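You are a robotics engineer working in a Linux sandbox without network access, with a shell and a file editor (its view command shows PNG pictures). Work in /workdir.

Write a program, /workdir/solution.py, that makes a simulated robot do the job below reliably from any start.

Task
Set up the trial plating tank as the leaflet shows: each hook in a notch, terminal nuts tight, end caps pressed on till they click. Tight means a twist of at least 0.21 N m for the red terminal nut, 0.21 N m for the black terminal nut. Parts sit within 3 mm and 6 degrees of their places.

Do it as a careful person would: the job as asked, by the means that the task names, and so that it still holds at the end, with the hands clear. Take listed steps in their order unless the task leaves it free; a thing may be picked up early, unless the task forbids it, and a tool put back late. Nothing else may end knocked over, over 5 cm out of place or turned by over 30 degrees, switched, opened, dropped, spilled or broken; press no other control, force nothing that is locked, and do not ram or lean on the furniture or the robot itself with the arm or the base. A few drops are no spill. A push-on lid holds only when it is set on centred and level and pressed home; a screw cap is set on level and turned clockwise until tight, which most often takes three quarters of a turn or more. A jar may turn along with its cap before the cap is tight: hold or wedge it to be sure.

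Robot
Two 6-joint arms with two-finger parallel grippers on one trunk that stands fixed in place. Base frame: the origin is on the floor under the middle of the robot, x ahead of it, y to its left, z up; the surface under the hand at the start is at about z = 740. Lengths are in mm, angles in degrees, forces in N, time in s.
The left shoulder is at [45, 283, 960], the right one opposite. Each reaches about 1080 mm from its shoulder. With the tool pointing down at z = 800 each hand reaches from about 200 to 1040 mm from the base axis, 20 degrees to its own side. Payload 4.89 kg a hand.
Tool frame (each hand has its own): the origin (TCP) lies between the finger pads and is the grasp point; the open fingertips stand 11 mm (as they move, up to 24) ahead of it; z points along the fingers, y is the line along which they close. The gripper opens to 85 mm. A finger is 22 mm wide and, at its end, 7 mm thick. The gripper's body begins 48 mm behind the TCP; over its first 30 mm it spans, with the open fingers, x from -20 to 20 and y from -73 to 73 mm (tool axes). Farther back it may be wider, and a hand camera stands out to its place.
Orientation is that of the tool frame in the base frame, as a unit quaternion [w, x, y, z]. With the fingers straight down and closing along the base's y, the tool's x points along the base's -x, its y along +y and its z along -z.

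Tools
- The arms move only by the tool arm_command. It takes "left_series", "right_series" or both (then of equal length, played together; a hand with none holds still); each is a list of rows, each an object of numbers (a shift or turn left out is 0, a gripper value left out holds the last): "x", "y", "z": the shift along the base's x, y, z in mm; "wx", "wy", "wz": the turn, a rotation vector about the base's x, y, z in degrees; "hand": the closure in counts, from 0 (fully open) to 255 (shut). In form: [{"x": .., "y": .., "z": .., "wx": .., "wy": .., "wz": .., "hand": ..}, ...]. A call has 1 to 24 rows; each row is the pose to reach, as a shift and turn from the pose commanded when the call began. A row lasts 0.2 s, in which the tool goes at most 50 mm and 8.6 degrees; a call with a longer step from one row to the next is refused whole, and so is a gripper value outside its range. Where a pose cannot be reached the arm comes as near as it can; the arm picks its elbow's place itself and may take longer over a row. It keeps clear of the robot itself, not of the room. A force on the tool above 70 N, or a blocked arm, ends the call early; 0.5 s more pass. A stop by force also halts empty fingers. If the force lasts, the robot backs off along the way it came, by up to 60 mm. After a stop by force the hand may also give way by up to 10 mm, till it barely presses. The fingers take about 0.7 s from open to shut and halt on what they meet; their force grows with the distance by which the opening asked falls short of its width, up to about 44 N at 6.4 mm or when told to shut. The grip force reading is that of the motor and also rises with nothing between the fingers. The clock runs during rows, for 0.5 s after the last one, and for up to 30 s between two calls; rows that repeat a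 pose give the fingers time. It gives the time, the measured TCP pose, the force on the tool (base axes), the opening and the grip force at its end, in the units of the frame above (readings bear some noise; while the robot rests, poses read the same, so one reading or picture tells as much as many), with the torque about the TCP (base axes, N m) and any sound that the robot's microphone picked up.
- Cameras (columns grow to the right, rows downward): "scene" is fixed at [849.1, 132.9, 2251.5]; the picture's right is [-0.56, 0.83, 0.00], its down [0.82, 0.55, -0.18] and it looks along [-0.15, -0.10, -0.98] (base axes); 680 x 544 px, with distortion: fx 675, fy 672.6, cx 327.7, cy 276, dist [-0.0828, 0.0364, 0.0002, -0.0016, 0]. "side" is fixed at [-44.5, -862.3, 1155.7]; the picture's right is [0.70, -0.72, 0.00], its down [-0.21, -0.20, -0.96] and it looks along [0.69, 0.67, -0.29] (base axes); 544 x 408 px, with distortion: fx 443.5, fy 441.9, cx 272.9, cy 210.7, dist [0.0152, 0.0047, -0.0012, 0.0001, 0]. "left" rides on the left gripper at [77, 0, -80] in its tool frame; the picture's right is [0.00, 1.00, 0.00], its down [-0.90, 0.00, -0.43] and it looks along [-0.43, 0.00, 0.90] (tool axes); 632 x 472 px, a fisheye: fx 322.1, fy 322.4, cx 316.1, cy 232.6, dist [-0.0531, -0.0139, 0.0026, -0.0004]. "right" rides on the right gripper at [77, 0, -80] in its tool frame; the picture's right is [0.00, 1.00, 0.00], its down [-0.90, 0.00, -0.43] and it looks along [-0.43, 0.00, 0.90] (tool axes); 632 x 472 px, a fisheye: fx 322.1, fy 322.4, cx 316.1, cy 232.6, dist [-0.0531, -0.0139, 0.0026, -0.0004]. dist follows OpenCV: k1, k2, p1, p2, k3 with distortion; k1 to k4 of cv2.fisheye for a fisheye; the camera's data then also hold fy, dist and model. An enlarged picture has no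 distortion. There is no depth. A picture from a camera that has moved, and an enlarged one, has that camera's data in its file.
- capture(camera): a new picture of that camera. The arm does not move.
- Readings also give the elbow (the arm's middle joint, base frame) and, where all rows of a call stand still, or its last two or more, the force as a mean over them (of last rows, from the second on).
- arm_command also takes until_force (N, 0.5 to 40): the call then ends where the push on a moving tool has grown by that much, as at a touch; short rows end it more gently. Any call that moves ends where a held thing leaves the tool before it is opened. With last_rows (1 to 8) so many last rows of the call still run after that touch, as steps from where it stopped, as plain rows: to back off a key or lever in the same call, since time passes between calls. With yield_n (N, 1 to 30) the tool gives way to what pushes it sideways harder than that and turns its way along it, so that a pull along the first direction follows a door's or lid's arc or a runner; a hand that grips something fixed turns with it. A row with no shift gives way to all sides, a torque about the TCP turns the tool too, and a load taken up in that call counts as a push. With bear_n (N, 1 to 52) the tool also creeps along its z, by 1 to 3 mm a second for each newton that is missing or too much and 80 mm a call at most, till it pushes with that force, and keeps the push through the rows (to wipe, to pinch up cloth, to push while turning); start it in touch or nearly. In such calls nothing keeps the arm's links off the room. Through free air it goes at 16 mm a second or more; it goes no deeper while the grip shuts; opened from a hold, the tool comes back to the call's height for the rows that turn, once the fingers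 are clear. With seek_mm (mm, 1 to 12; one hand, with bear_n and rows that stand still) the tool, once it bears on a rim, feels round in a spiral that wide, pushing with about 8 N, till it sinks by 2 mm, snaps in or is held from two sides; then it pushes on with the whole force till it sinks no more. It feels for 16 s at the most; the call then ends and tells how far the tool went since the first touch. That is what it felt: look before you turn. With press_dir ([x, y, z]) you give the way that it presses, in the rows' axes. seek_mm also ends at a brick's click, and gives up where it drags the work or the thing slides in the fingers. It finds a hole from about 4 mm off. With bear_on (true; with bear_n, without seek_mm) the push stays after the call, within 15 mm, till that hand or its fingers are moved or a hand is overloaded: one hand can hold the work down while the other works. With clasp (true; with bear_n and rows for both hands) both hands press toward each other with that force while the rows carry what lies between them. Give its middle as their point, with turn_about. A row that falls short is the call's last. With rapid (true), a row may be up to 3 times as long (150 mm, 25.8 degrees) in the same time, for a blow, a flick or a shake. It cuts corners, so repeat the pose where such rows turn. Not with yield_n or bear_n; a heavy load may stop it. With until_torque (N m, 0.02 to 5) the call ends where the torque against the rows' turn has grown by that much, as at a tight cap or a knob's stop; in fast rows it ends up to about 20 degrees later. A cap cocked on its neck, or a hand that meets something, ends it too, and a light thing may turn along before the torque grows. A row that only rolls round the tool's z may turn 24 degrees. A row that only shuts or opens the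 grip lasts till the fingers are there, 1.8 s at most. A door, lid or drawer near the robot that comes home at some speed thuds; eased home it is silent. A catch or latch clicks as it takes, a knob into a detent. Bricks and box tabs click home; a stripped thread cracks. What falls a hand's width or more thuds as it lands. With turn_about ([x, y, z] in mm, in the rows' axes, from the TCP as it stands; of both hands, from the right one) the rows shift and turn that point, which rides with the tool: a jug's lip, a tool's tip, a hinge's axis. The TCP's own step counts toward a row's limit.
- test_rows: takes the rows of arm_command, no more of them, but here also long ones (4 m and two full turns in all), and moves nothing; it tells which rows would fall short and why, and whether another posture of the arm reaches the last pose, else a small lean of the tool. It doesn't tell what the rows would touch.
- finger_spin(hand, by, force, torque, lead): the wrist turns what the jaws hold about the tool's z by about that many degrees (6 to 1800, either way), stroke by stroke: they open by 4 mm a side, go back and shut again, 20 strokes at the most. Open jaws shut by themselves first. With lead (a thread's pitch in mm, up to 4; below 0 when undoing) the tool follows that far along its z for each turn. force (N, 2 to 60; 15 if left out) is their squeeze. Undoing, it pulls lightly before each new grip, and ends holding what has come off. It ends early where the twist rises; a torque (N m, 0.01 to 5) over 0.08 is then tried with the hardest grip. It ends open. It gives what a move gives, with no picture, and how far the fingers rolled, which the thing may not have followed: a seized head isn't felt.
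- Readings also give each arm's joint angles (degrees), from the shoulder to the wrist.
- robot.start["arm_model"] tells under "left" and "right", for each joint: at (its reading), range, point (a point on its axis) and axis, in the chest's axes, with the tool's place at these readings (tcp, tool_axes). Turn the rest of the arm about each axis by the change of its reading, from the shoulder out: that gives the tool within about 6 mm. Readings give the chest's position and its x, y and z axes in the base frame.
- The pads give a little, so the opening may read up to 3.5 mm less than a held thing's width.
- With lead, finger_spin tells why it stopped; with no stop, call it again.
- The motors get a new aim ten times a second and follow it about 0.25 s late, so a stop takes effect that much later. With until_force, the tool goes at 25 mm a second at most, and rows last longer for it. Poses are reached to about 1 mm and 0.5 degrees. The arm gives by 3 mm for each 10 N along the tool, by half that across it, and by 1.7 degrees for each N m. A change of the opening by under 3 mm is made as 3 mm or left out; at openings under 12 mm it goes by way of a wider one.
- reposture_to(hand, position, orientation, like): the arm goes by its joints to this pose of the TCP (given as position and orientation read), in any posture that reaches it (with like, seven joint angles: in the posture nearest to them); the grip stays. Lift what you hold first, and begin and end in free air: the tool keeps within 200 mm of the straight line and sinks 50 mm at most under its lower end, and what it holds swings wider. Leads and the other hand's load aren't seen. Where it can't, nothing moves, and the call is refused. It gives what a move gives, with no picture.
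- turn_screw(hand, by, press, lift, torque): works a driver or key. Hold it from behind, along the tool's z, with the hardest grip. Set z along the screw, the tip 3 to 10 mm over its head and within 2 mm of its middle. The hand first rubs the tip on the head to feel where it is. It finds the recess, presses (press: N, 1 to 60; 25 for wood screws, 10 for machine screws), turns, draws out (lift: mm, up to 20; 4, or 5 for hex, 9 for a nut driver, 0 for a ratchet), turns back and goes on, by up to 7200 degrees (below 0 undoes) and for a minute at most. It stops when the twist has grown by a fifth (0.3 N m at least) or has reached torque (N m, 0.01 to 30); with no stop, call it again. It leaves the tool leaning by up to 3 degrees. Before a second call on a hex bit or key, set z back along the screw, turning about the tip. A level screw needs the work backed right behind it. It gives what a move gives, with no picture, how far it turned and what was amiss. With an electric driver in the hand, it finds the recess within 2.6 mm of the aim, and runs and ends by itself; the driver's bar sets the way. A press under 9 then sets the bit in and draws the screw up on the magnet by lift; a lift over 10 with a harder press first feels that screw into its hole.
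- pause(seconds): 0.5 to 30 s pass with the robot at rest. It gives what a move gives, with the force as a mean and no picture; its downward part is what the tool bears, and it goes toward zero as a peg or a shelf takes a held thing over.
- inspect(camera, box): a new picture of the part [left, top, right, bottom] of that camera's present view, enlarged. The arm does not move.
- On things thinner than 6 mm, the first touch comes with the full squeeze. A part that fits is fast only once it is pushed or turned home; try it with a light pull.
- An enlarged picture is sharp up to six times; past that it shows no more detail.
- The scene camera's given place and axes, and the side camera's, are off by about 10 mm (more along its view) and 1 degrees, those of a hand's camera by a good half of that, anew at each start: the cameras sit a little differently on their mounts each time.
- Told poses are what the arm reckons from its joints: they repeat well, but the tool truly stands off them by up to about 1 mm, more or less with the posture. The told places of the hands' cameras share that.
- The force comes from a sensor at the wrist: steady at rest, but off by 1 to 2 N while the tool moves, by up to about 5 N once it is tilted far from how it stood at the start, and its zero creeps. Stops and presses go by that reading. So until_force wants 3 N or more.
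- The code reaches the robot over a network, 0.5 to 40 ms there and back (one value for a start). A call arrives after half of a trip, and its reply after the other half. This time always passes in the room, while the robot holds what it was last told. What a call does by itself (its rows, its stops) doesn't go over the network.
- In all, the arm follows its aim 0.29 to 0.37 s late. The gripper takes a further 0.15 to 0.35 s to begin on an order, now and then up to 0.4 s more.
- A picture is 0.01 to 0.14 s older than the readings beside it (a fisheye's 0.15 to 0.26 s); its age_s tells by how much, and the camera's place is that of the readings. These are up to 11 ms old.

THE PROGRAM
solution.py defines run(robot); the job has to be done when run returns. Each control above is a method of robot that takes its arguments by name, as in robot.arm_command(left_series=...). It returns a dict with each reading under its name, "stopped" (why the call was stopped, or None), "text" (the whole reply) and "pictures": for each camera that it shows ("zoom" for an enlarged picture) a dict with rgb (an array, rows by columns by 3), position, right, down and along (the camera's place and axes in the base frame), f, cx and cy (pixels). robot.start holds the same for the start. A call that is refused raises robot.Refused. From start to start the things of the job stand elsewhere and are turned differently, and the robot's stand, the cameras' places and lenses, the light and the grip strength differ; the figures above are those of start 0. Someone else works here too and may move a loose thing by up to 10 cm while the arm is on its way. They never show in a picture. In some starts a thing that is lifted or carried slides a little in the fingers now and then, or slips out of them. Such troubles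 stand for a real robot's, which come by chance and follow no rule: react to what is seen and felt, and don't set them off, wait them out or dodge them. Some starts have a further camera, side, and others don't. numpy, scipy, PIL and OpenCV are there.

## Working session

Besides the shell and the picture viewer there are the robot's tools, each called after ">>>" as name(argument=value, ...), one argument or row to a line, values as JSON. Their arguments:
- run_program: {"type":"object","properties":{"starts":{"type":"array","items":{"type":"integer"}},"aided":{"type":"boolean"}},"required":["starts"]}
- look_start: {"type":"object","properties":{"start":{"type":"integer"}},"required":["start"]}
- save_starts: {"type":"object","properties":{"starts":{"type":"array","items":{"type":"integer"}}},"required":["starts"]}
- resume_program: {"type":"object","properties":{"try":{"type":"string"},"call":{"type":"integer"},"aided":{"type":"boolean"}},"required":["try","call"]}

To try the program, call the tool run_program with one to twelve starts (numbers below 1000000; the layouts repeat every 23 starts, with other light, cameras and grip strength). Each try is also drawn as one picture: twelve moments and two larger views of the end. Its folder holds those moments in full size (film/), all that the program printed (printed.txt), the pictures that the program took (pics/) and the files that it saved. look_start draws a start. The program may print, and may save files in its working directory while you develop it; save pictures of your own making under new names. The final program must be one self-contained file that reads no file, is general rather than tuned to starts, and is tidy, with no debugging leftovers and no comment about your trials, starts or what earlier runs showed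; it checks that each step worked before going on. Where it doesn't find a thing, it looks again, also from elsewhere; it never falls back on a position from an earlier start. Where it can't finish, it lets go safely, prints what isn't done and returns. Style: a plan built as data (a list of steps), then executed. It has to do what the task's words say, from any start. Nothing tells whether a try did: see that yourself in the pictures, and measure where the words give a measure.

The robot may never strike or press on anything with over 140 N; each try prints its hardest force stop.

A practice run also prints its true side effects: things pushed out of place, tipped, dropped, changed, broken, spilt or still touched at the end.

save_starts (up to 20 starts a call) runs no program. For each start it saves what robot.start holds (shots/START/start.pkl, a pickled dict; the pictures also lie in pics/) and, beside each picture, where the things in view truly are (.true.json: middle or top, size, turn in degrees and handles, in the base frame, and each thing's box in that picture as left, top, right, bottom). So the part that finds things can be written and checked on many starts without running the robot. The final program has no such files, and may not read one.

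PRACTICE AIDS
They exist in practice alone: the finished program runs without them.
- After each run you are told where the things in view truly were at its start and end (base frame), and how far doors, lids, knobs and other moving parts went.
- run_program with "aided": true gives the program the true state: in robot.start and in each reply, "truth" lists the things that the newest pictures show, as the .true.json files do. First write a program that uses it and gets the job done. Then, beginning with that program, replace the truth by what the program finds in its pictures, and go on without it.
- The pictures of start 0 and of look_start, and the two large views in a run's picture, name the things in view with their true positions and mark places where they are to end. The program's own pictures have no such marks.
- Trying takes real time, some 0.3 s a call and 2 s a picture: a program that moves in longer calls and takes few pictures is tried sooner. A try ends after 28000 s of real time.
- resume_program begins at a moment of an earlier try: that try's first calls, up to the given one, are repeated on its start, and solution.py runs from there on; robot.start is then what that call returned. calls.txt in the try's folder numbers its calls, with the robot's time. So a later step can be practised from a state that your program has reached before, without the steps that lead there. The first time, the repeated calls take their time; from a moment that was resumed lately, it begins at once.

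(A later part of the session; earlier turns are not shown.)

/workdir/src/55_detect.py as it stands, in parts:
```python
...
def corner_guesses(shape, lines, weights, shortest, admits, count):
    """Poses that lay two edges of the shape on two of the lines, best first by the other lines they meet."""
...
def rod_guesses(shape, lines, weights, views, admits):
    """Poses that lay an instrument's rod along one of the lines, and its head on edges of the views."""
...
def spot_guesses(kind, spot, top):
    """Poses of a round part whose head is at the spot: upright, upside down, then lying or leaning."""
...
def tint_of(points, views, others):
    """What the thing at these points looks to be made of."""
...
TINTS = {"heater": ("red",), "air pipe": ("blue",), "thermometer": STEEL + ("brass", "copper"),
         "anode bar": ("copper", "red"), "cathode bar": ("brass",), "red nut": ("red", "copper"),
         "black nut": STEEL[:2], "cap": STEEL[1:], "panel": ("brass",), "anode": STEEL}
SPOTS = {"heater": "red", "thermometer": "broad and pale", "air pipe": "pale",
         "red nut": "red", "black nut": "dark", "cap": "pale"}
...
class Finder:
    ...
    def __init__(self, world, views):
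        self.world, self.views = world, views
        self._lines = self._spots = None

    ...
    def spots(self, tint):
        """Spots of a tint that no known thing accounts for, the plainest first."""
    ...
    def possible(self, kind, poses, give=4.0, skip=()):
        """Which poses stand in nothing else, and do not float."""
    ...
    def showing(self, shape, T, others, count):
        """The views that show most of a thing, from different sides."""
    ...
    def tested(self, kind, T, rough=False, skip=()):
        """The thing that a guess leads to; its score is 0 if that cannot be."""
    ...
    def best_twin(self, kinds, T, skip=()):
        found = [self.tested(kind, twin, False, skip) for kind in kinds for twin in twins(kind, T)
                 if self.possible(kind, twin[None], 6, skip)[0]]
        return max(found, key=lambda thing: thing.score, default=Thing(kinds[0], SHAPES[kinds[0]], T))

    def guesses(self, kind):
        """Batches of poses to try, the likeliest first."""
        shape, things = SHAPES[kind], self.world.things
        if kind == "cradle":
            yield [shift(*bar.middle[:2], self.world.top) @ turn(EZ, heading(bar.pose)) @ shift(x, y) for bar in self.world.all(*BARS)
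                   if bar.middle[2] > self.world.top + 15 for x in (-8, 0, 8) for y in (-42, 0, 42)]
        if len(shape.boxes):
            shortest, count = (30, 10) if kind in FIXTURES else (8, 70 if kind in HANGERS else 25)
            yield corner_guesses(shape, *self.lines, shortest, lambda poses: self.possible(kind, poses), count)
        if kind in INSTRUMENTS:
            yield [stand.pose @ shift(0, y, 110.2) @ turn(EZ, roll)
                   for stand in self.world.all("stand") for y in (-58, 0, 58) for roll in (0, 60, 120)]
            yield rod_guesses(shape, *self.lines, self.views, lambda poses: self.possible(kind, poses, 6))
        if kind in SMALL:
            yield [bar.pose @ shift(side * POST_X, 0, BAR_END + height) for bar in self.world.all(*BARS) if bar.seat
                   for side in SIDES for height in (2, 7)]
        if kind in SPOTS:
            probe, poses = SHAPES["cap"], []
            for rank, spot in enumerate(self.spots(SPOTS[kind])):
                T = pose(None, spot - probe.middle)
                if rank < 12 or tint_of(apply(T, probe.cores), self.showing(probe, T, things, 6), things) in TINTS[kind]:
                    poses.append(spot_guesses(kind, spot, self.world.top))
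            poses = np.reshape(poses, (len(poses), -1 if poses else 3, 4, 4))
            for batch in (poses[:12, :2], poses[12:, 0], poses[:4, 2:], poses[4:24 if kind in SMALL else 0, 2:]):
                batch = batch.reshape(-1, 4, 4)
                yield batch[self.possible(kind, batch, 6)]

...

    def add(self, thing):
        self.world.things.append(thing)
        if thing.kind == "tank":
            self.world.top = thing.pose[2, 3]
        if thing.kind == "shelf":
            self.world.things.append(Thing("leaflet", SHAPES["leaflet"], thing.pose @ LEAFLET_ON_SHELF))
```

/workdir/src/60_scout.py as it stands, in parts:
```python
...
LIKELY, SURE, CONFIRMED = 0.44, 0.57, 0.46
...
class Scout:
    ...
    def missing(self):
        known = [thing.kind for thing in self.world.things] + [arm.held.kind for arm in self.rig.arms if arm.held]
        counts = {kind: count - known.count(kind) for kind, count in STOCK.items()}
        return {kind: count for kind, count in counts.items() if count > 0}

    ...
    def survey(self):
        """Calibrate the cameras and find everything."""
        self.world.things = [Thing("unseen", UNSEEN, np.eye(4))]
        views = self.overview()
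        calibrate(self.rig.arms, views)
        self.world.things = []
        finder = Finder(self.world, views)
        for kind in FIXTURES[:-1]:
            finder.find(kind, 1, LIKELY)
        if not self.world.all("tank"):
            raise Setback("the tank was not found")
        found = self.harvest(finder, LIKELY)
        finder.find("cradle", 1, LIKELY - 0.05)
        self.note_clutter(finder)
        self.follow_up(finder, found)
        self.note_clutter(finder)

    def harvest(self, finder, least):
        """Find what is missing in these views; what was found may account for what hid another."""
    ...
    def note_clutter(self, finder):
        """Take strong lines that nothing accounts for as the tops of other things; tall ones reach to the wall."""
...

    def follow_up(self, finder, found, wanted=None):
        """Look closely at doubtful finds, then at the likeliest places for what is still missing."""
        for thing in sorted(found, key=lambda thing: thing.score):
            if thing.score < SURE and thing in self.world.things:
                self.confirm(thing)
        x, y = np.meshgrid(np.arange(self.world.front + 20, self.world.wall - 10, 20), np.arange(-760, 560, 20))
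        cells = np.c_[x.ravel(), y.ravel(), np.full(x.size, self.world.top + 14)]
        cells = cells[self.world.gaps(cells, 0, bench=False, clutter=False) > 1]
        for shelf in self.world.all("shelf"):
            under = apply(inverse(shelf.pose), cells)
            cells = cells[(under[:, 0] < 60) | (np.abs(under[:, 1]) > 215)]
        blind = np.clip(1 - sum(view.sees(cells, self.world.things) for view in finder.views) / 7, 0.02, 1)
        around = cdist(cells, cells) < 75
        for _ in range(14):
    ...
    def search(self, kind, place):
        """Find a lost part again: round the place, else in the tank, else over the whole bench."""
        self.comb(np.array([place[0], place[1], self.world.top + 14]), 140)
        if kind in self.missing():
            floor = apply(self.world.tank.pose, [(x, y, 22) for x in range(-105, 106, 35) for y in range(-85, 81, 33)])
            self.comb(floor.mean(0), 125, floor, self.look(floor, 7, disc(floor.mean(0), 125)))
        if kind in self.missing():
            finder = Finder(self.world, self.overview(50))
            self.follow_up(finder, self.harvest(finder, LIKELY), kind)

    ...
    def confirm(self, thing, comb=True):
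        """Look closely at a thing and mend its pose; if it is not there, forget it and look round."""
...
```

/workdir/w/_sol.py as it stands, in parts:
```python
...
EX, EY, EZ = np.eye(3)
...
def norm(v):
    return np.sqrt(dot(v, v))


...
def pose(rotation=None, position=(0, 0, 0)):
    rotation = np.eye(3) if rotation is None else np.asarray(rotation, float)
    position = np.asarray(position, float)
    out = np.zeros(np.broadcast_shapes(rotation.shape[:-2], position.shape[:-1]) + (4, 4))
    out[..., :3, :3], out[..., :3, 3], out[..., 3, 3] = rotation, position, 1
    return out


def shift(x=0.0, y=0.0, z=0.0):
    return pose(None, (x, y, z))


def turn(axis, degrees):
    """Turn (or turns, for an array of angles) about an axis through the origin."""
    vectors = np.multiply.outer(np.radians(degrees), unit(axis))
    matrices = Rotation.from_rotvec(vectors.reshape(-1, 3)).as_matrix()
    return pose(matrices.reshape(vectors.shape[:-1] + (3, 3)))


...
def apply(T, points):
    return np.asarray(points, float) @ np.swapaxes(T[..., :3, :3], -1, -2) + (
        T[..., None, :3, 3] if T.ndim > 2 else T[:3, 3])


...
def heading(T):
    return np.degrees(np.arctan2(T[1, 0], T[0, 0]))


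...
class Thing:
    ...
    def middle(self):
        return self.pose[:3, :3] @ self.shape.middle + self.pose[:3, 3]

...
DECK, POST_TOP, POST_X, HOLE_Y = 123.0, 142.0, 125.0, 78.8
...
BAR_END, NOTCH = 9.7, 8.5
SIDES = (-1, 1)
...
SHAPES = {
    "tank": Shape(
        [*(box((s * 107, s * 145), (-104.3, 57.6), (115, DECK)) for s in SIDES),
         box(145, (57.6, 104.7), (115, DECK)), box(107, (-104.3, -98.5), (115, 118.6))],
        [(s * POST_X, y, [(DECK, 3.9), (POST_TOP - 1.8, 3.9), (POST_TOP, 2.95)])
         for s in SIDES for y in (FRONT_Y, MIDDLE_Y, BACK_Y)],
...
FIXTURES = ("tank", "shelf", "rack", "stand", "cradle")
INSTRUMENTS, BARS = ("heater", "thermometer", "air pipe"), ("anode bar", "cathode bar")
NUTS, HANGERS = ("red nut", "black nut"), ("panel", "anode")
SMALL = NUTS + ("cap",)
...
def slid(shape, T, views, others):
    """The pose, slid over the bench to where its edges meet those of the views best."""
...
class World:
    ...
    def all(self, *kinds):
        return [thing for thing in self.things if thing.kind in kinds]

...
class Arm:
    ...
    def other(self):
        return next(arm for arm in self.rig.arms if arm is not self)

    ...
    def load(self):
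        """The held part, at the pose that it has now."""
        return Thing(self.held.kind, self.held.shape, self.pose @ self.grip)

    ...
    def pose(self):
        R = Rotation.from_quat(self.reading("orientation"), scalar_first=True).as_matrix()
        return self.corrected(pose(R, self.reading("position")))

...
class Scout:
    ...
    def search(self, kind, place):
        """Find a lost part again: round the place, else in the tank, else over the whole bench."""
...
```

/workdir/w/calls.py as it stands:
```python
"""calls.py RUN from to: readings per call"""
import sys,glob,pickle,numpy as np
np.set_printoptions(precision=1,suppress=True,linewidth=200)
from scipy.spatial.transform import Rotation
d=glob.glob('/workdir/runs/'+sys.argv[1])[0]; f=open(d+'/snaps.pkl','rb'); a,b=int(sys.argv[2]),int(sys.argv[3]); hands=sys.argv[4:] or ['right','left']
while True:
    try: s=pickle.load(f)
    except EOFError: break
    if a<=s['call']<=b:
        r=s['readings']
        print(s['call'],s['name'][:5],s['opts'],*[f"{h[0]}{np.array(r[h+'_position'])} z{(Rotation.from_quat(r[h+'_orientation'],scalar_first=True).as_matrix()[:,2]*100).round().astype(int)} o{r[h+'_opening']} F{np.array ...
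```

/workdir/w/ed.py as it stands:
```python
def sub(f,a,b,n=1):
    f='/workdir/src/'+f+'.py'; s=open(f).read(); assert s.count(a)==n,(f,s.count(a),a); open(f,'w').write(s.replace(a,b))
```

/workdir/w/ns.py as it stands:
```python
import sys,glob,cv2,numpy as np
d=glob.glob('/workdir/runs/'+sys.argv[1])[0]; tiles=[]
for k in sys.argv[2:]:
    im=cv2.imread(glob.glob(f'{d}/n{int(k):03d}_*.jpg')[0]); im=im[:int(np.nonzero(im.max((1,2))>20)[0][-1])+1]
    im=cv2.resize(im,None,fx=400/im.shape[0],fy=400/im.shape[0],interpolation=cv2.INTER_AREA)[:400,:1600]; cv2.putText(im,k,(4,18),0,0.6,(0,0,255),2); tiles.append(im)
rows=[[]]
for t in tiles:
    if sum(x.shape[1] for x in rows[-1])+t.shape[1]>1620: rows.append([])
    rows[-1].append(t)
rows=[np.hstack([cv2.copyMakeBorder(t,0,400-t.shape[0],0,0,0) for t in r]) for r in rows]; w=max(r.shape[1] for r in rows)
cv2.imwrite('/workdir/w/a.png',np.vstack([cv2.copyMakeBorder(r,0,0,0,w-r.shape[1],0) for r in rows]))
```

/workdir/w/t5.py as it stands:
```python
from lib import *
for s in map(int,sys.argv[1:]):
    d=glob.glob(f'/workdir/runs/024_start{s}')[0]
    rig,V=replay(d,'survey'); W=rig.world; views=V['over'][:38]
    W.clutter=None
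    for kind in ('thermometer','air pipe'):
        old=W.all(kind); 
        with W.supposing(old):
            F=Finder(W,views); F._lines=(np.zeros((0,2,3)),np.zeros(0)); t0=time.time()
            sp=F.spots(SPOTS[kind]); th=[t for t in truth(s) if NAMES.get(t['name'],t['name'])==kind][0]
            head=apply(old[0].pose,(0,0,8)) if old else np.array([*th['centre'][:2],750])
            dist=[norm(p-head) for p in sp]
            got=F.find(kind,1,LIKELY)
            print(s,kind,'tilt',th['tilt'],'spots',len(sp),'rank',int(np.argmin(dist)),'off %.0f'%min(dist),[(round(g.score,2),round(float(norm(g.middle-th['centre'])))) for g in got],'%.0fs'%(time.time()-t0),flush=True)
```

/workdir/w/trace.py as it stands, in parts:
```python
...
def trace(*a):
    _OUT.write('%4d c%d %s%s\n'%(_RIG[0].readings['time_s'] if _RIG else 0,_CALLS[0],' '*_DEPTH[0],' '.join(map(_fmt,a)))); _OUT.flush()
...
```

```bash
cd /workdir && export OMP_NUM_THREADS=1 OPENBLAS_NUM_THREADS=1 && cat > w/e1.py <<'E'
from ed import sub
sub('55_detect','''            for batch in (poses[:12, :2], poses[12:, 0], poses[:4, 2:], poses[4:24 if kind in SMALL else 0, 2:]):''',
'''            standing = 0 if kind in SMALL else 1
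            for batch in (poses[:12, :2], poses[12:, standing], poses[:4, 2:], poses[4:24 if kind in SMALL else 0, 2:]):''')
sub('55_detect','''        T = slid(shape, T, views, others) if rough and kind in SMALL else T
''','''        if rough and (kind in SMALL or kind in INSTRUMENTS and T[2, 2] < -0.999):
            T = slid(shape, T, views, others)
''')
E
cd w && python3 e1.py && cd .. && (python3 w/t5.py 54 44 > w/o1.txt 2>&1 &) ; python3 w/t5.py 49 50 52 53; sleep 5; cat w/o1.txt
```

```text
49 thermometer tilt 180 spots 79 rank 22 off 5 [(0.86, 1)] 6s
49 air pipe tilt 0 spots 79 rank 5 off 10 [(0.53, 1)] 2s
50 thermometer tilt 180 spots 85 rank 11 off 4 [(0.82, 2)] 3s
50 air pipe tilt 0 spots 84 rank 15 off 7 [(0.56, 1)] 1s
52 thermometer tilt 180 spots 70 rank 4 off 5 [(0.71, 1)] 3s
52 air pipe tilt 0 spots 66 rank 0 off 6 [(0.52, 2)] 1s
53 thermometer tilt 82 spots 76 rank 5 off 7 [] 7s
53 air pipe tilt 0 spots 79 rank 1 off 4 [(0.51, 1)] 1s
54 thermometer tilt 180 spots 80 rank 7 off 6 [(0.84, 1)] 3s
54 air pipe tilt 0 spots 76 rank 5 off 5 [(0.51, 1)] 2s
44 thermometer tilt 180 spots 77 rank 30 off 5 [(0.84, 2)] 5s
44 air pipe tilt 0 spots 77 rank 2 off 6 [(0.59, 1)] 1s
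```

```bash
cd /workdir && export OMP_NUM_THREADS=1 OPENBLAS_NUM_THREADS=1 && cat > w/t6.py <<'E'
import glob,re,collections
S=collections.defaultdict(list)
for f in sorted(glob.glob('/workdir/runs/0[12]*/trace.txt')):
    L=open(f).read().split('\n')
    for i,l in enumerate(L):
        if '= find' in l and 'thermometer' in l:
            m=re.search(r'<thermometer (\[.*?\]) z(\[.*?\]) s([\d.]+)',l)
            S[f.split('/')[3]].append((m[3],m[2].split(',')[-1][:-1].strip()))
print({k[0:3]+'_'+k[9:]:' '.join(a+'/'+b for a,b in v) for k,v in S.items()})
E
python3 w/t6.py
```

```text
{'010_0': '0.41/-0.03', '010_1': '0.42/0.0 0.57/-0.11', '011_0': '0.41/-0.0 0.41/0.0', '011_1': '0.41/-0.13', '011_10': '0.48/-0.02', '011_11': '0.44/0.0', '011_2': '0.57/1.0', '011_3': '0.70/-1.0', '011_4': '0.46/-0.06', '011_5': '0.39/0.0', '011_6': '0.39/-0.18 0.40/0.02 0.43/-0.02 0.52/0.01', '011_7': '0.51/0.14', '011_8': '0.44/-0.0 0.54/0.01', '011_9': '0.40/0.01 0.38/0.0', '012_10': '0.48/0.09', '012_12': '0.78/0.99', '012_13': '0.46/-0.36 0.87/0.22', '012_14': '0.80/-1.0', '012_15': '0.51/0.13', '012_16': '0.78/-1.0', '012_17': '0.77/0.14', '012_18': '0.51/0.12', '012_19': '0.47/0.13', '012_20': '0.53/-0.02', '012_21': '0.50/-0.01', '012_22': '0.53/1.0', '015_0': '0.53/-0.03', '015_11': '0.49/0.14', '015_4': '0.92/-1.0', '015_5': '0.49/0.13', '015_6': '0.74/-1.0', '015_8': '0.91/-1.0', '015_9': '0.52/0.05', '022_29': '0.71/-1.0', '022_32': '0.49/0.05', '022_33': '0.50/0.14', '022_34': '0.48/0.13 0.84/0.14', '022_35': '0.80/1.0', '022_36': '0.53/0.02 0.80/0.22', '022_37': '0.87/-1.0', '022_38': '0.55/0.13', '022_39': '0.77/-1.0', '022_42': '0.51/0.15 0.74/0.14', '022_43': '0.52/-0.02', '022_45': '0.63/1.0', '024_40': '0.76/0.14', '024_41': '0.53/0.12', '024_44': '0.84/-1.0', '024_46':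 '0.52/-0.03', '024_47': '0.51/-0.13', '024_48': '0.73/1.0', '024_49': '0.85/-1.0', '024_50': '0.82/-1.0', '024_51': '0.49/0.11', '024_52': '0.71/-1.0', '024_53': '0.47/0.13', '024_54': '0.50/0.09 0.49/0.07 0.52/-0.02 0.47/0.09'}
```

```bash
cd /workdir && export OMP_NUM_THREADS=1 OPENBLAS_NUM_THREADS=1 && cat > w/e1.py <<'E'
from ed import sub
import re
s=open('/workdir/src/55_detect.py').read()
a=s.index('    def guesses(self, kind):'); b=s.index('    def add(self, thing):')
s=s[:a]+'''    def at_spots(self, kind):
        """For each spot of a kind's tint, the poses that it suggests."""
        probe, things, poses = SHAPES["cap"], self.world.things, []
        for rank, spot in enumerate(self.spots(SPOTS[kind]) if kind in SPOTS else ()):
            T = pose(None, spot - probe.middle)
            if rank < 12 or tint_of(apply(T, probe.cores), self.showing(probe, T, things, 6), things) in TINTS[kind]:
                poses.append(spot_guesses(kind, spot, self.world.top))
        return np.reshape(poses, (len(poses), -1 if poses else 3, 4, 4))

    def plausible(self, kind, poses):
        poses = poses.reshape(-1, 4, 4)
        return poses[self.possible(kind, poses, 6)]

    def guesses(self, kind):
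        """Batches of poses to try, the likeliest first."""
        shape, bars = SHAPES[kind], self.world.all(*BARS)
        if kind == "cradle":
            yield [shift(*bar.middle[:2], self.world.top) @ turn(EZ, heading(bar.pose)) @ shift(x, y)
                   for bar in bars if bar.middle[2] > self.world.top + 15 for x in (-8, 0, 8) for y in (-42, 0, 42)]
        if len(shape.boxes):
            shortest, count = (30, 10) if kind in FIXTURES else (8, 70 if kind in HANGERS else 25)
            yield corner_guesses(shape, *self.lines, shortest, lambda poses: self.possible(kind, poses), count)
        elif kind in INSTRUMENTS:
            yield [stand.pose @ shift(0, y, 110.2) @ turn(EZ, roll)
                   for stand in self.world.all("stand") for y in (-58, 0, 58) for roll in (0, 60, 120)]
            spotted = self.at_spots(kind)
            yield self.plausible(kind, np.vstack([spotted[:12, 0], spotted[:, 1]]))
            yield rod_guesses(shape, *self.lines, self.views, lambda poses: self.possible(kind, poses, 6))
            yield self.plausible(kind, spotted[:4, 2:])
        else:
            yield [bar.pose @ shift(side * POST_X, 0, BAR_END + height)
                   for bar in bars if bar.seat for side in SIDES for height in (2, 7)]
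            spotted = self.at_spots(kind)
            for batch in (spotted[:12, :2], spotted[12:, 0], spotted[:4, 2:], spotted[4:24, 2:]):
                yield self.plausible(kind, batch)

    def find(self, kind, count, least):
        """Add up to so many things of a kind to the world, and give them. Nothing is found twice."""
        found = []
        for batch in self.guesses(kind):
            for guess in sorted((self.tested(kind, T, True) for T in batch), key=lambda thing: -thing.score)[:count + 8]:
                known = [other.middle for other in self.world.things + self.finds if other.kind == kind]
                if (guess.score > least - 0.1 and self.possible(kind, guess.pose[None], 2.5)[0]
                        and all(norm(guess.middle - middle) > 9 for middle in known)):
                    thing = self.best_twin([kind], guess.pose)
                    if thing.score > least:
                        self.add(thing)
                        found.append(thing)
                    if len(found) == count:
                        return found
        return found

'''+s[b:]
open('/workdir/src/55_detect.py','w').write(s)
sub('55_detect','''        self.world, self.views = world, views
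        self._lines''','''        self.world, self.views, self.finds = world, views, []
        self._lines''')
sub('55_detect','''        self.world.things.append(thing)
        if thing.kind == "tank":''','''        self.world.things.append(thing)
        self.finds.append(thing)
        if thing.kind == "tank":''')
sub('60_scout','''        found = self.harvest(finder, LIKELY)
        finder.find("cradle", 1, LIKELY - 0.05)
        self.note_clutter(finder)
        self.follow_up(finder, found)
''','''        found = self.harvest(finder, LIKELY)
        finder.find("cradle", 1, LIKELY - 0.05)
        self.note_clutter(finder)
        self.sift(finder, found)
        self.follow_up(finder)
''')
sub('60_scout','''    def follow_up(self, finder, found, wanted=None):
        """Look closely at doubtful finds, then at the likeliest places for what is still missing."""
        for thing in sorted(found, key=lambda thing: thing.score):
            if thing.score < SURE and thing in self.world.things:
                self.confirm(thing)
''','''    def sift(self, finder, found):
        """Look closely at doubtful finds; where one proves false, the next best gets its turn."""
        for _ in range(4):
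            doubtful = sorted((thing for thing in found if thing.score < SURE), key=lambda thing: thing.score)
            if all([self.confirm(thing) for thing in doubtful if thing.score < SURE]):
                return
            found = self.harvest(finder, LIKELY)

    def follow_up(self, finder, wanted=None):
        """Look closely at the likeliest places for what is still missing."""
''')
sub('60_scout','''            self.follow_up(finder, self.harvest(finder, LIKELY), kind)''','''            self.sift(finder, self.harvest(finder, LIKELY))
            self.follow_up(finder, kind)''')
E
cd w && python3 e1.py && cd .. && python3 w/lib.py && sed -n '/def sift/,/def comb/p' src/60_scout.py; grep -n "= confirm\|> confirm <thermo" runs/024_start53/trace.txt | head -4; python3 - <<'E'
import pickle,glob
for f in sorted(glob.glob('/workdir/runs/02[24]*/survey.pkl')):
    S=pickle.load(open(f,'rb')); print(f.split('/')[3][9:],[(round(t[2],2)) for t in S['things'] if t[0]=='thermometer' and abs(t[1][2,2])<0.5],end=' ')
E
```

```text
    def sift(self, finder, found):
        """Look closely at doubtful finds; where one proves false, the next best gets its turn."""
        for _ in range(4):
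            doubtful = sorted((thing for thing in found if thing.score < SURE), key=lambda thing: thing.score)
            if all([self.confirm(thing) for thing in doubtful if thing.score < SURE]):
                return
            found = self.harvest(finder, LIKELY)

    def follow_up(self, finder, wanted=None):
        """Look closely at the likeliest places for what is still missing."""
        x, y = np.meshgrid(np.arange(self.world.front + 20, self.world.wall - 10, 20), np.arange(-760, 560, 20))
        cells = np.c_[x.ravel(), y.ravel(), np.full(x.size, self.world.top + 14)]
        cells = cells[self.world.gaps(cells, 0, bench=False, clutter=False) > 1]
        for shelf in self.world.all("shelf"):
            under = apply(inverse(shelf.pose), cells)
            cells = cells[(under[:, 0] < 60) | (np.abs(under[:, 1]) > 215)]
        blind = np.clip(1 - sum(view.sees(cells, self.world.things) for view in finder.views) / 7, 0.02, 1)
        around = cdist(cells, cells) < 75
        for _ in range(14):
            kinds = [kind for kind in self.missing() if kind not in FIXTURES and wanted in (None, kind)]
            if not kinds:
                self.combed = []
                return
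            lines, weights = finder.lines
            points, whose = along_lines(lines, 5)
            hints = [(points, np.minimum(weights[whose], 8) / 12 * (points[:, 2] < self.world.top + 120))]
            hints += [(spot[None], 14 / (2 + rank)) for kind in kinds if kind in SMALL
                      for rank, spot in enumerate(finder.spots(SPOTS[kind])[:4])]
            signs = sum(((cdist(cells[:, :2], p[:, :2]) < 14) * w).sum(1) for p, w in hints)
            kin = [group for group in (HANGERS + SMALL + ("rack",), INSTRUMENTS + BARS + ("stand",))
                   if set(group) & set(kinds)]
            kin = np.array([thing.middle for thing in self.world.all("tank", *sum(kin, ()))])
            unvisited = 0.12 ** (cdist(cells, np.reshape(self.combed, (-1, 3))) < 85).sum(1)
            promise = (blind + np.minimum(signs, 3)) * unvisited * np.exp(-cdist(cells, kin).min(1) / 130)
            near = around[(around @ promise).argmax()]
            place = np.average(cells[near], 0, promise[near] + 1e-9)
            self.combed.append(place)
            self.comb(place, 85, cells[near][np.argsort(-promise[near])[:24]])

    def comb(self, place, radius, points=None, views=()):
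17: 125 c116 > confirm <thermometer [672, 335, 751] z[0.96, 0.26, 0.13] s0.47>
18: 165 c125 = confirm True
20: 183 c135 = confirm True
22: 194 c144 = confirm True
29 [] 32 [0.8] 33 [0.77] 34 [0.84] 35 [] 36 [0.53] 37 [] 38 [0.88] 39 [] 42 [0.74] 43 [0.86] 45 [] 40 [0.76] 41 [0.89] 44 [] 46 [0.88] 47 [0.68] 48 [] 49 [] 50 [] 51 [0.61] 52 [] 53 [0.85] 54 [] 
```

```bash
cd /workdir && python3 w/tr.py '024_start40' 13 13 -v 2>&1 | cut -c1-420 | head -12; python3 w/tr.py '024_start48' 5 5 -v 2>&1 | cut -c1-520 | head -14
```

```text
024_start40 
#13@1750
 c697 > pick pick panel r c5.0 w38 tip[0,16,-90] rel75 tilt4 at[612,-217,783] | sight True 0.57 [-0.4,0.1,-0.2] n58 | unshifted True 0.54 38.00 n59
 c714 > hand_over pass panel l c3.0 w23 tip[0,0,-10] rel0 tilt37 at[395,-123,946] | gauge 2 0.49 0.49 [0.1,0.8,0.4,-1.2,0.5,-0.8] n60 | touch 8 19.40
 c725 ! hand_over the fingers did not get hold of the panel
 c726 > hand_over pass panel l c4.2 w23 tip[0,0,-4] rel0 tilt38 at[395,-122,946] | gauge 2 0.49 0.49 [-0.0,0.2,0.0,-0.2,0.1,0.4] n61 | touch 8 12.29
 c738 ! hand_over the fingers did not get hold of the panel
 c739 > hand_over pass panel l c5.2 w23 tip[3,0,-10] rel15 tilt68 at[438,173,920] | gauge 2 0.49 0.49 [-0.4,0.4,-0.1,-0.4,-0.3,-0.1] n62 | touch 8 21.84
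 c752 ! hand_over the fingers did not get hold of the panel
 c753 > hand_over pass panel l c5.9 w23 tip[-2,0,-6] rel15 tilt37 at[408,-134,952] | gauge 2 0.55 0.55 [-0.1,0.0,0.4,0.3,-0.1,-0.3] n63 | touch 8 17.97
 c766 ! hand_over the fingers did not get hold of the panel
 c767 > hand_over pass panel l c6.8 w23 tip[2,0,-6] rel15 tilt39 at[416,174,945] | gauge 2 0.53 0.53 [0.5,0.6,0.3,-0.2,0.3,0.4] n64 | touch 8 15.34
024_start48 
#5@550
 c320 > pick pick anode bar l c2.8 w13 tip[-35,0,5] rel30 tilt30 at[637,378,740] | sight True 0.75 [-0.6,0.3,0.3] n21 | unshifted True 0.72 14.00 n22
 c333 > seat seat anode bar l c0.3 w13 tip[-35,0,6] rel30 tilt30 at[687,-75,863]
 c335 ! seat the left arm did not get there (None) | LOAD left 40.80 13.20 <anode bar [699,-70,925] z[-0.08,0.0,1.0] s0.00>
 c336 > put_down rest anode bar l c4.8 w41 tip[-36,0,8] rel30 tilt30 at[400,50,741] | STOPPED arm_command stopped in row 23 (left hand): the held thing left the tool; the commanded pose is now the measured one
 c337 ! put_down the left arm did not get there (stopped in row 23 (left hand): the held thing left the tool; the commanded pose is now the measured one) | LOAD left 0.00 41 <anode bar [490,80,874] z[0.04,-0.01,1.0] s0.00>
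 c340 > search anode bar [489.94,79.72,873.8]
 c340 > comb [489.94,79.72,754.0] 140 | = find [<anode bar [603,271,753] z[-0.3,-0.34,0.89] s0.65>]
 c358 > pick pick anode bar l c2.9 w13 tip[-36,0,7] rel15 tilt31 at[605,273,747] | sight True 0.75 [1.0,-0.0,0.2] n23 | unshifted False 0.16 14.00 n24 | gauge 2 0.24 0.72 [-28.2,-0.8,-35.3,0.1,56.7,-1.0] n25
 c376 > hand_over pass anode bar r c2.9 w13 tip[0,0,-3] rel0 tilt36 at[399,-146,904] | STOPPED arm_command stopped in row 10 (left hand): the held thing left the tool; the commanded pose is now the measured one
 c380 ! hand_over the left arm did not get there (stopped in row 10 (left hand): the held thing left the tool; the commanded pose is now the measured one) | LOAD left 0.00 13.20 <anode bar [485,-8,874] z[0.18,-0.67,0.72] s0.00>
 c383 > search anode bar [485.36,-8.46,874.03]
 c383 > comb [485.36,-8.46,754.0] 140 | = find [<anode bar [495,91,758] z[-0.07,0.01,1.0] s0.67>]
```

```bash
cd /workdir && python3 w/ns.py 024_start40 60 61 62 63 && python3 w/calls.py 024_start40 720 726 2>&1 | cut -c1-220; python3 w/calls.py 024_start48 329 337 left 2>&1 | cut -c1-200; python3 w/tr.py '024_start48' 5 5 -v 2>&1 | cut -c1-320 | sed -n 15,40p
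```

```text
721 arm_c {} r[ 406.2 -179.7  886.1] z[-11  60 -79] o38.0 F[-1.1 -0.8 -1.4] q[  -6   -1    0  138  125   54 -110] l[ 387.3  -69.1 1011.6] z[ 10 -62 -78] o37.6 F[ 0.  -0.8  0.7] q[  31    4    0  122  153   62 -132]  
722 arm_c {} r[ 406.2 -179.7  886.1] z[-11  60 -79] o38.0 F[-1.1 -0.9 -1.5] q[  -6   -1    0  138  125   54 -110] l[ 386.9  -70.  1011.5] z[ 10 -62 -78] o37.6 F[-0.2 -0.9  0.8] q[  31    4    0  122  154   61 -133]  
723 arm_c {} r[ 406.1 -179.7  886.2] z[-11  60 -79] o38.0 F[-1.1 -0.9 -1.5] q[  -6   -1    0  138  125   54 -110] l[ 387.   -70.  1012.8] z[ 10 -62 -78] o37.6 F[-0.2  0.   0.8] q[  31    4    0  122  153   62 -133]  
724 arm_c {'until_force': 8} r[ 406.  -181.2  884.8] z[-11  60 -79] o38.0 F[-0.8 -1.  -1.4] q[  -6   -1    0  138  125   54 -110] l[ 391.9 -101.3  972.8] z[ 10 -62 -78] o37.6 F[-0.3 -0.2  0.9] q[  34   12    0  121  161 
725 arm_c {'until_force': 15} r[ 406.  -181.2  884.8] z[-11  60 -79] o38.0 F[-1.  -0.7 -1.1] q[  -6   -1    0  138  125   54 -110] l[ 387.1  -69.4 1011.7] z[ 10 -62 -78] o37.6 F[-0.1 -0.8  0.1] q[  31    4    0  122  154
726 pause {'seconds': 0.5} r[ 406.  -181.2  884.8] z[-11  60 -79] o38.0 F[-1.2 -0.5 -1.1] q[  -6   -1    0  138  125   54 -110] l[ 387.3  -69.4 1011.7] z[ 10 -62 -78] o37.6 F[-0.4 -1.1  0.4] q[  31    4    0  122  154   
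329 arm_c {'until_force': 8} l[684.1 387.  766.2] z[-50  -8 -86] o26.8 F[0.1 1.  2.8] q[-9 49  0 75 93 90  0]  
330 arm_c {} l[684.2 386.8 766.7] z[-50  -8 -86] o14.0 F[-0.8  1.3  5.3] q[-9 49  0 75 93 90  0]  
331 arm_c {'until_force': 12} l[684.  386.2 835.7] z[-50  -8 -86] o14.0 F[ 0.4  0.7 -1.8] q[-9 44  0 72 86 90  1]  
332 pause {'seconds': 0.5} l[684.  386.3 835.7] z[-50  -8 -86] o14.0 F[ 0.4  0.9 -2. ] q[-9 44  0 72 86 90  1]  
334 arm_c {} l[ 817.5  182.1 1011.3] z[ 26 -43 -86] o14.0 F[-0.6  0.2 -3.6] q[  0  32   0  77 126  64  89]  
335 arm_c {} l[695.2 -21.7 944. ] z[ 10 -50 -86] o40.8 F[16.6 11.7 11.1] q[ 17  34   0  85 134  63 112]  
336 pause {'seconds': 0.5} l[695.2 -22.2 943.9] z[ 10 -50 -86] o40.8 F[17.9 10.9 10.3] q[ 17  34   0  85 134  64 112]  
337 arm_c {} l[497.6 126.5 893.5] z[-10 -49 -87] o0.0 F[0.1 1.  1.8] q[  5  12   0 121 129  60  87] stopped in row 23 (left hand): the held thing left the tool; 
 c402 > pick pick anode bar r c0.8 w13 tip[0,0,-3] rel0 tilt4 at[496,91,750] | sight True 0.75 [0.2,0.6,0.4] n26 | unshifted True 0.67 14.00 n27
 c417 > seat seat anode bar r c0.0 w13 tip[0,0,-3] rel0 tilt1 at[687,-75,863] | align 0.66 [-1.4,-1.1] [[0.2,-0.4]] | gauge 2 0.67 0.67 [-0.1,0.5,-0.3,-0.7,0.1,-0.0] n28 | lower 0.18 [0.1,1.0,-2.1] | align 0.68 [-1.3,-1.0] [[0.3,-0.1]] | shows_seated True 0.69 [-0.7,0.3,0.3,-0.0,0.2,-179.9] n29
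```

View /workdir/w/a.png

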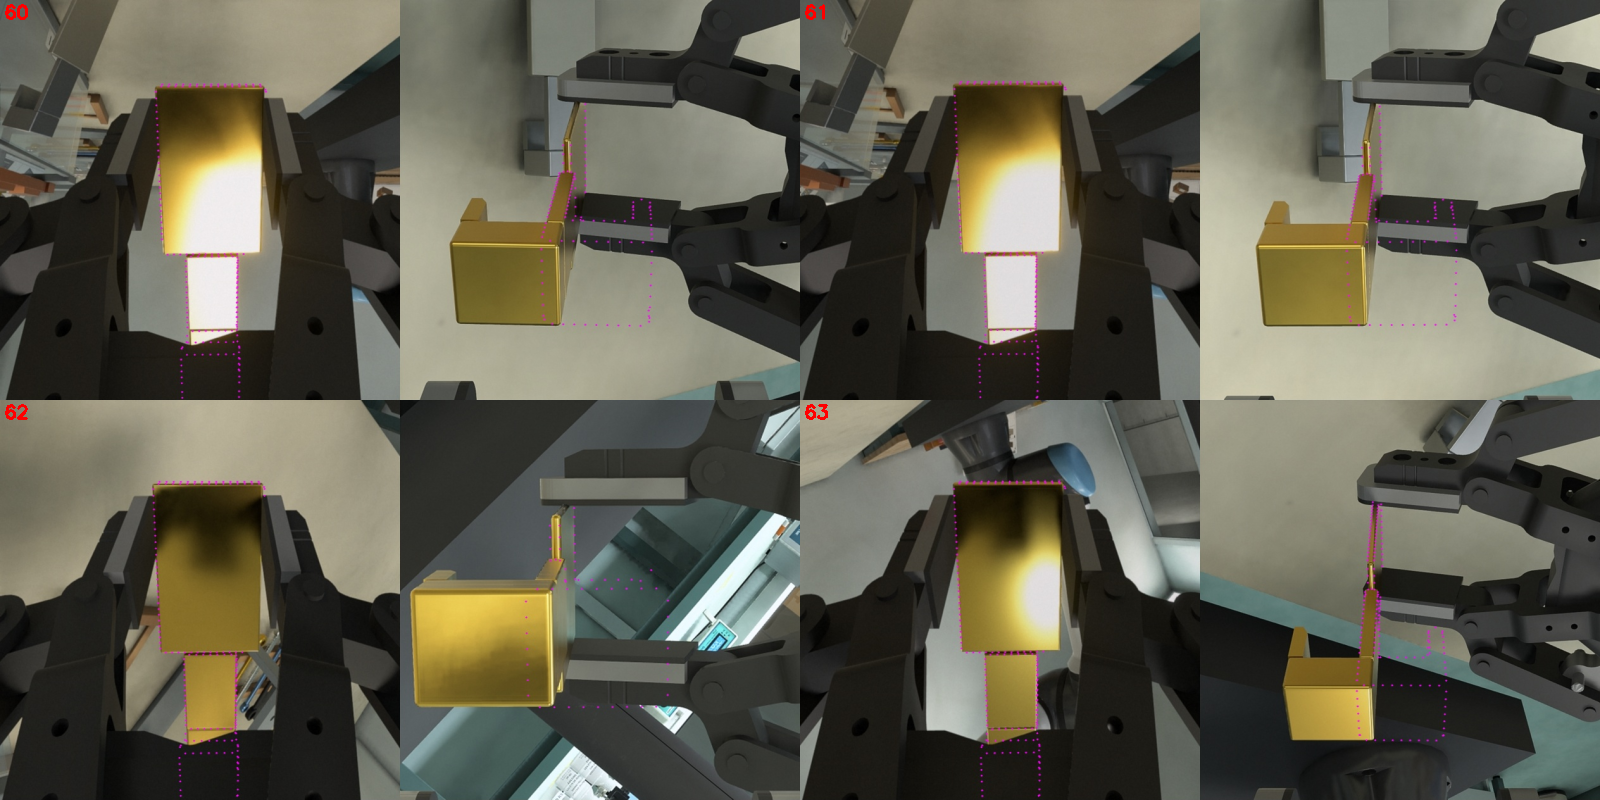

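```bash
cd /workdir && cat > w/t7.py <<'E'
import glob,re,collections
R=collections.defaultdict(list)
for f in sorted(glob.glob('/workdir/runs/0[12]*/trace.txt')):
    L=open(f).read().split('\n')
    for i,l in enumerate(L):
        m=re.search(r'> pick pick (\w+ bar) (\w) c([\d.]+) w(\d+) tip\[(-?\d+), (-?\d+), (-?\d+)\] rel(\d+) tilt(\d+)',l)
        if m:
            out='ok'; held=False
            for k in L[i+1:i+40]:
                if '> pick' in k or 'STEP' in k: break
                if 'unshifted' in k: held=True
                g=re.search(r'gauge \d [\d.]+ [\d.]+ \[(.*?)\]',k)
                if g:
                    v=[float(x) for x in g[1].split(',')]
                    if max(map(abs,v[3:]))>6 and out=='ok': out='swung%d'%max(map(abs,v[3:]))
                if 'LOAD' in k: out+='+LOAD'; break
                if '> hand_over' in k and out!='ok': break
            if held: R[(abs(int(m[5]))+4)//9*9,m[4]].append((out,f.split('/')[3].replace('start',''),m[7],m[8]))
for k in sorted(R): print(k,len(R[k]),[' '.join(x) for x in R[k] if x[0]!='ok'])
E
python3 w/t7.py; sed -n 1,150p src/40_arm.py
```

```text
(0, '13') 65 ['swung12 021_2 17 165']
(0, '15') 1 []
(9, '13') 7 []
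(18, '13') 10 ['ok+LOAD 024_49 7 15']
(27, '13') 1 []
(36, '13') 18 ['ok+LOAD 021_2 5 30', 'ok+LOAD 021_3 4 15', 'swung7 022_36 3 45', 'ok+LOAD 024_48 5 30', 'swung56 024_48 7 15', 'swung46 024_50 5 30']
(36, '15') 1 []
(45, '13') 1 ['swung29 021_3 16 150']
(63, '13') 4 ['swung31 021_7 7 45', 'swung19 022_38 7 45', 'swung28 024_53 6 45']
# ---------------------------------------------------------------------------------------------
# An arm: its build, its moves and its camera
# ---------------------------------------------------------------------------------------------

UPPER_ARM, FOREARM, WRIST_OFFSET, WRIST_LINK, TOOL_LENGTH = 425.0, 392.0, 133.3, 100.0, 242.0
DOWN = np.diag([-1.0, 1.0, -1.0])
MOUNT = pose(frame((-0.4305, 0, 0.9026), EY), (77, 0, -80))
WIDE_OPEN, STAND_OFF, LINKS = 85.0, 70.0, 14
COUNTS = ((0, 18.4, 45.2, 85.2), (255, 200, 120, 0))
BODY_BALLS = np.array(
    [(0, 0, z, 39) for z in range(-115, -300, -25)] + [(0, 0, -TOOL_LENGTH, 50)]
    + [(x, y, -62, 14) for x in (-3, 3) for y in (-12, 0, 12)] + [(0, y, -84, 24) for y in (-22, 0, 22)]
    + [(-41, y, z, 16) for y in (-7, 7) for z in (-92, -108)] + [(82, 0, -98, 22), (62, 0, -104, 15), (45, 0, -108, 15)],
    float)


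@cache
def gripper_balls(opening, fine=False):
    """Balls (x, y, z, radius in the tool frame) that fill the fingers, their links and the body."""
    h, tip = opening / 2, finger_reach(opening)
    elbow = [np.interp(opening, (0, 18, 45, 85), v) for v in ((55, 58, 61, 63), (-64, -68, -75, -88))]
    links = [np.linspace(a, b, n) for a, b, n in (((h + 7.5, tip - 45), (12.5, -77), 5), (elbow, (35, -92), 3),
                                                  ((h + 7.5, tip - 45), (h + 27, tip - 50), 3),
                                                  ((h + 27, tip - 50), elbow, 5))]
    if fine:
        half = [(x, h + 3.5, tip - z, 3.5) for x in np.linspace(-7.5, 7.5, 4) for z in np.linspace(3.5, 35, 7)]
        half += [(x, h + y, tip - 1, 1) for x in np.linspace(-8, 8, 5) for y in (1, 6)]
        half += [(x, h + 9.5, tip - z, 4.3) for x in (-3, 3) for z in np.linspace(10, 42, 6)]
        half += [(x, y, z, 8.5) for x in (-13, 0, 13) for y, z in np.vstack(links)]
    else:
        half = [(x, h + 5, tip - z, 9) for x in (-5, 5) for z in (6, 18, 30)]
        half += [(0, y, z, 20) for y, z in (links[0][1], links[3][0], links[3][-1])]
    return np.vstack([half, np.array(half) * (1, -1, 1, 1), BODY_BALLS + (0, 0, 0, 3 * fine)])


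class Arm:
    """rig holds the robot, the latest readings, the world and both arms. held is the part in the
    fingers, grip its pose in the tool frame and width its size between the pads; the grip is firm
    if it is known well enough to seat the part. claims are tool poses that the other arm keeps off."""

    def __init__(self, rig, name):
        self.rig, self.name, self.side = rig, name, 1 if name == "right" else -1
        start = rig.robot.start
        self.base = np.add(start["chest position"], start["arm_model"][name]["point"][0])
        self.limits = np.delete(np.array(start["arm_model"][name]["range"]), 2, 0).T + [[6], [-6]]
        self.limits[1, 0], self.limits[0, 2], self.limits[:, 4] = 60, 14, (22, 158)
        self.lens = {key: value for key, value in start["pictures"][name].items() if key != "rgb"}
        self.mount, self.zeros = MOUNT, np.zeros(6)
        self.held, self.grip, self.width, self.firm, self.claims = None, None, 0.0, False, []
        self.home = pose(DOWN, (400, -560 * self.side, 1130))

    @property
    def other(self):
        return next(arm for arm in self.rig.arms if arm is not self)

    def reading(self, key):
        return np.array(self.rig.readings[f"{self.name}_{key}"], float)

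    @property
    def opening(self):
        return float(self.reading("opening"))

    @property
    def holds(self):
        """Is there anything between the shut fingers?"""
        self.rig.rest()
        return self.opening > min(self.width / 3, 2)

    @property
    def hand(self):
        return Thing("fingers", finger_shape(round(self.opening)), self.pose)

    @property
    def load(self):
        """The held part, at the pose that it has now."""
        return Thing(self.held.kind, self.held.shape, self.pose @ self.grip)

    @property
    def pose(self):
        R = Rotation.from_quat(self.reading("orientation"), scalar_first=True).as_matrix()
        return self.corrected(pose(R, self.reading("position")))

    def corrected(self, told):
        """Where the tool stands when the arm reckons it at this pose, given the errors of the joints' zeros."""
        return self.frames(self.solve(told) + self.zeros)[0]

    # --- kinematics, elbow up

    def solve(self, T):
        z = T[..., :3, 2]
        wrist = T[..., :3, 3] - TOOL_LENGTH * z - self.base
        swing = np.degrees(np.arctan2(wrist[..., 1], wrist[..., 0])
                           - self.side * np.arcsin(np.minimum(WRIST_OFFSET / norm(wrist[..., :2]), 1)))
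        out, across = bearing(swing), bearing(swing + 90)
        link = unit(cross(z, across))
        r, h = ((wrist - WRIST_LINK * link) * out).sum(-1), wrist[..., 2] - WRIST_LINK * link[..., 2]
        elbow = np.arccos(np.clip((r * r + h * h - UPPER_ARM ** 2 - FOREARM ** 2) / (2 * UPPER_ARM * FOREARM), -1, 1))
        lift = np.arctan2(r, h) - np.arctan2(FOREARM * np.sin(elbow), UPPER_ARM + FOREARM * np.cos(elbow))
        pitch = np.degrees(lift + elbow - np.arctan2((link * out).sum(-1), link[..., 2])) + 90
        roll = np.degrees(np.arctan2((link * T[..., :3, 1]).sum(-1), -(link * T[..., :3, 0]).sum(-1)))
        return np.stack([self.side * swing, np.degrees(lift), np.degrees(elbow), (pitch + 76) % 360 - 76,
                         angle_between(z, self.side * across), self.side * roll], -1)

    def joints(self, T):
        """Joint angles for tool poses; NaN where they are out of reach."""
        q = self.solve(T)
        return np.where(((q > self.limits[0]) & (q < self.limits[1])).all(-1, keepdims=True), q, np.nan)

    def reaches(self, T):
        return np.isfinite(self.joints(T)[..., 0])

    def frames(self, q):
        """Tool poses for joint angles, and balls (centres, radii) that fill the arm's links."""
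        out, inward = bearing(self.side * q[..., 0]), self.side * bearing(self.side * q[..., 0] + 90)

        def leaning(degrees):
            return out * np.sin(np.radians(degrees))[..., None] + EZ * np.cos(np.radians(degrees))[..., None]

        elbow = self.base + UPPER_ARM * leaning(q[..., 1])
        knuckle = elbow + FOREARM * leaning(q[..., 1] + q[..., 2])
        pitch = q[..., 1] + q[..., 2] - q[..., 3] + 90
        link, joint = leaning(pitch), knuckle + WRIST_OFFSET * inward
        lean, roll = np.radians(q[..., 4:5]), np.radians(self.side * q[..., 5:])
        z = inward * np.cos(lean) + leaning(pitch + 90) * np.sin(lean)
        x = -link * np.cos(roll) - cross(z, link) * np.sin(roll)
        balls = [(elbow + (knuckle - elbow) * s, 72 - 16 * s) for s in np.linspace(0, 1, 8)]
        balls += [(elbow + 138 * inward, 70), (knuckle - 25 * inward, 54), (knuckle + 60 * inward, 46), (joint, 50),
                  (joint - 30 * link, 46), (joint + 50 * link, 44)]
        centres, radii = zip(*balls)
        return pose(frame(z, x), joint + WRIST_LINK * link + TOOL_LENGTH * z), np.stack(centres, -2), np.array(radii)

    def balls(self, q, opening=None, load=True):
        """Coarse balls over the whole arm and what it holds."""
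        T, links, radii = self.frames(q)
        local = gripper_balls(round(self.opening) if opening is None else opening)
        if self.held and load:
            skin = apply(self.grip, self.held.shape.sparse_skin)
            local = np.vstack([local, np.c_[skin, np.full(len(skin), 3.0)]])
        return np.concatenate([links, apply(T, local[:, :3])], -2), np.r_[radii, local[:, 3]]

    @property
    def angles(self):
        return self.solve(self.pose)

    def clearance(self, q, mind_other=True, opening=None, skip=None, links_only=False):
        """How far the arm stays off everything at these joint angles; negative if out of reach.
        With things to skip, what it holds is left out too."""
        result, valid = np.full(len(q), -99.0), np.isfinite(q[:, 0])
        if valid.any():
            centres, radii = self.frames(q[valid])[1:] if links_only else self.balls(q[valid], opening, skip is None)
```

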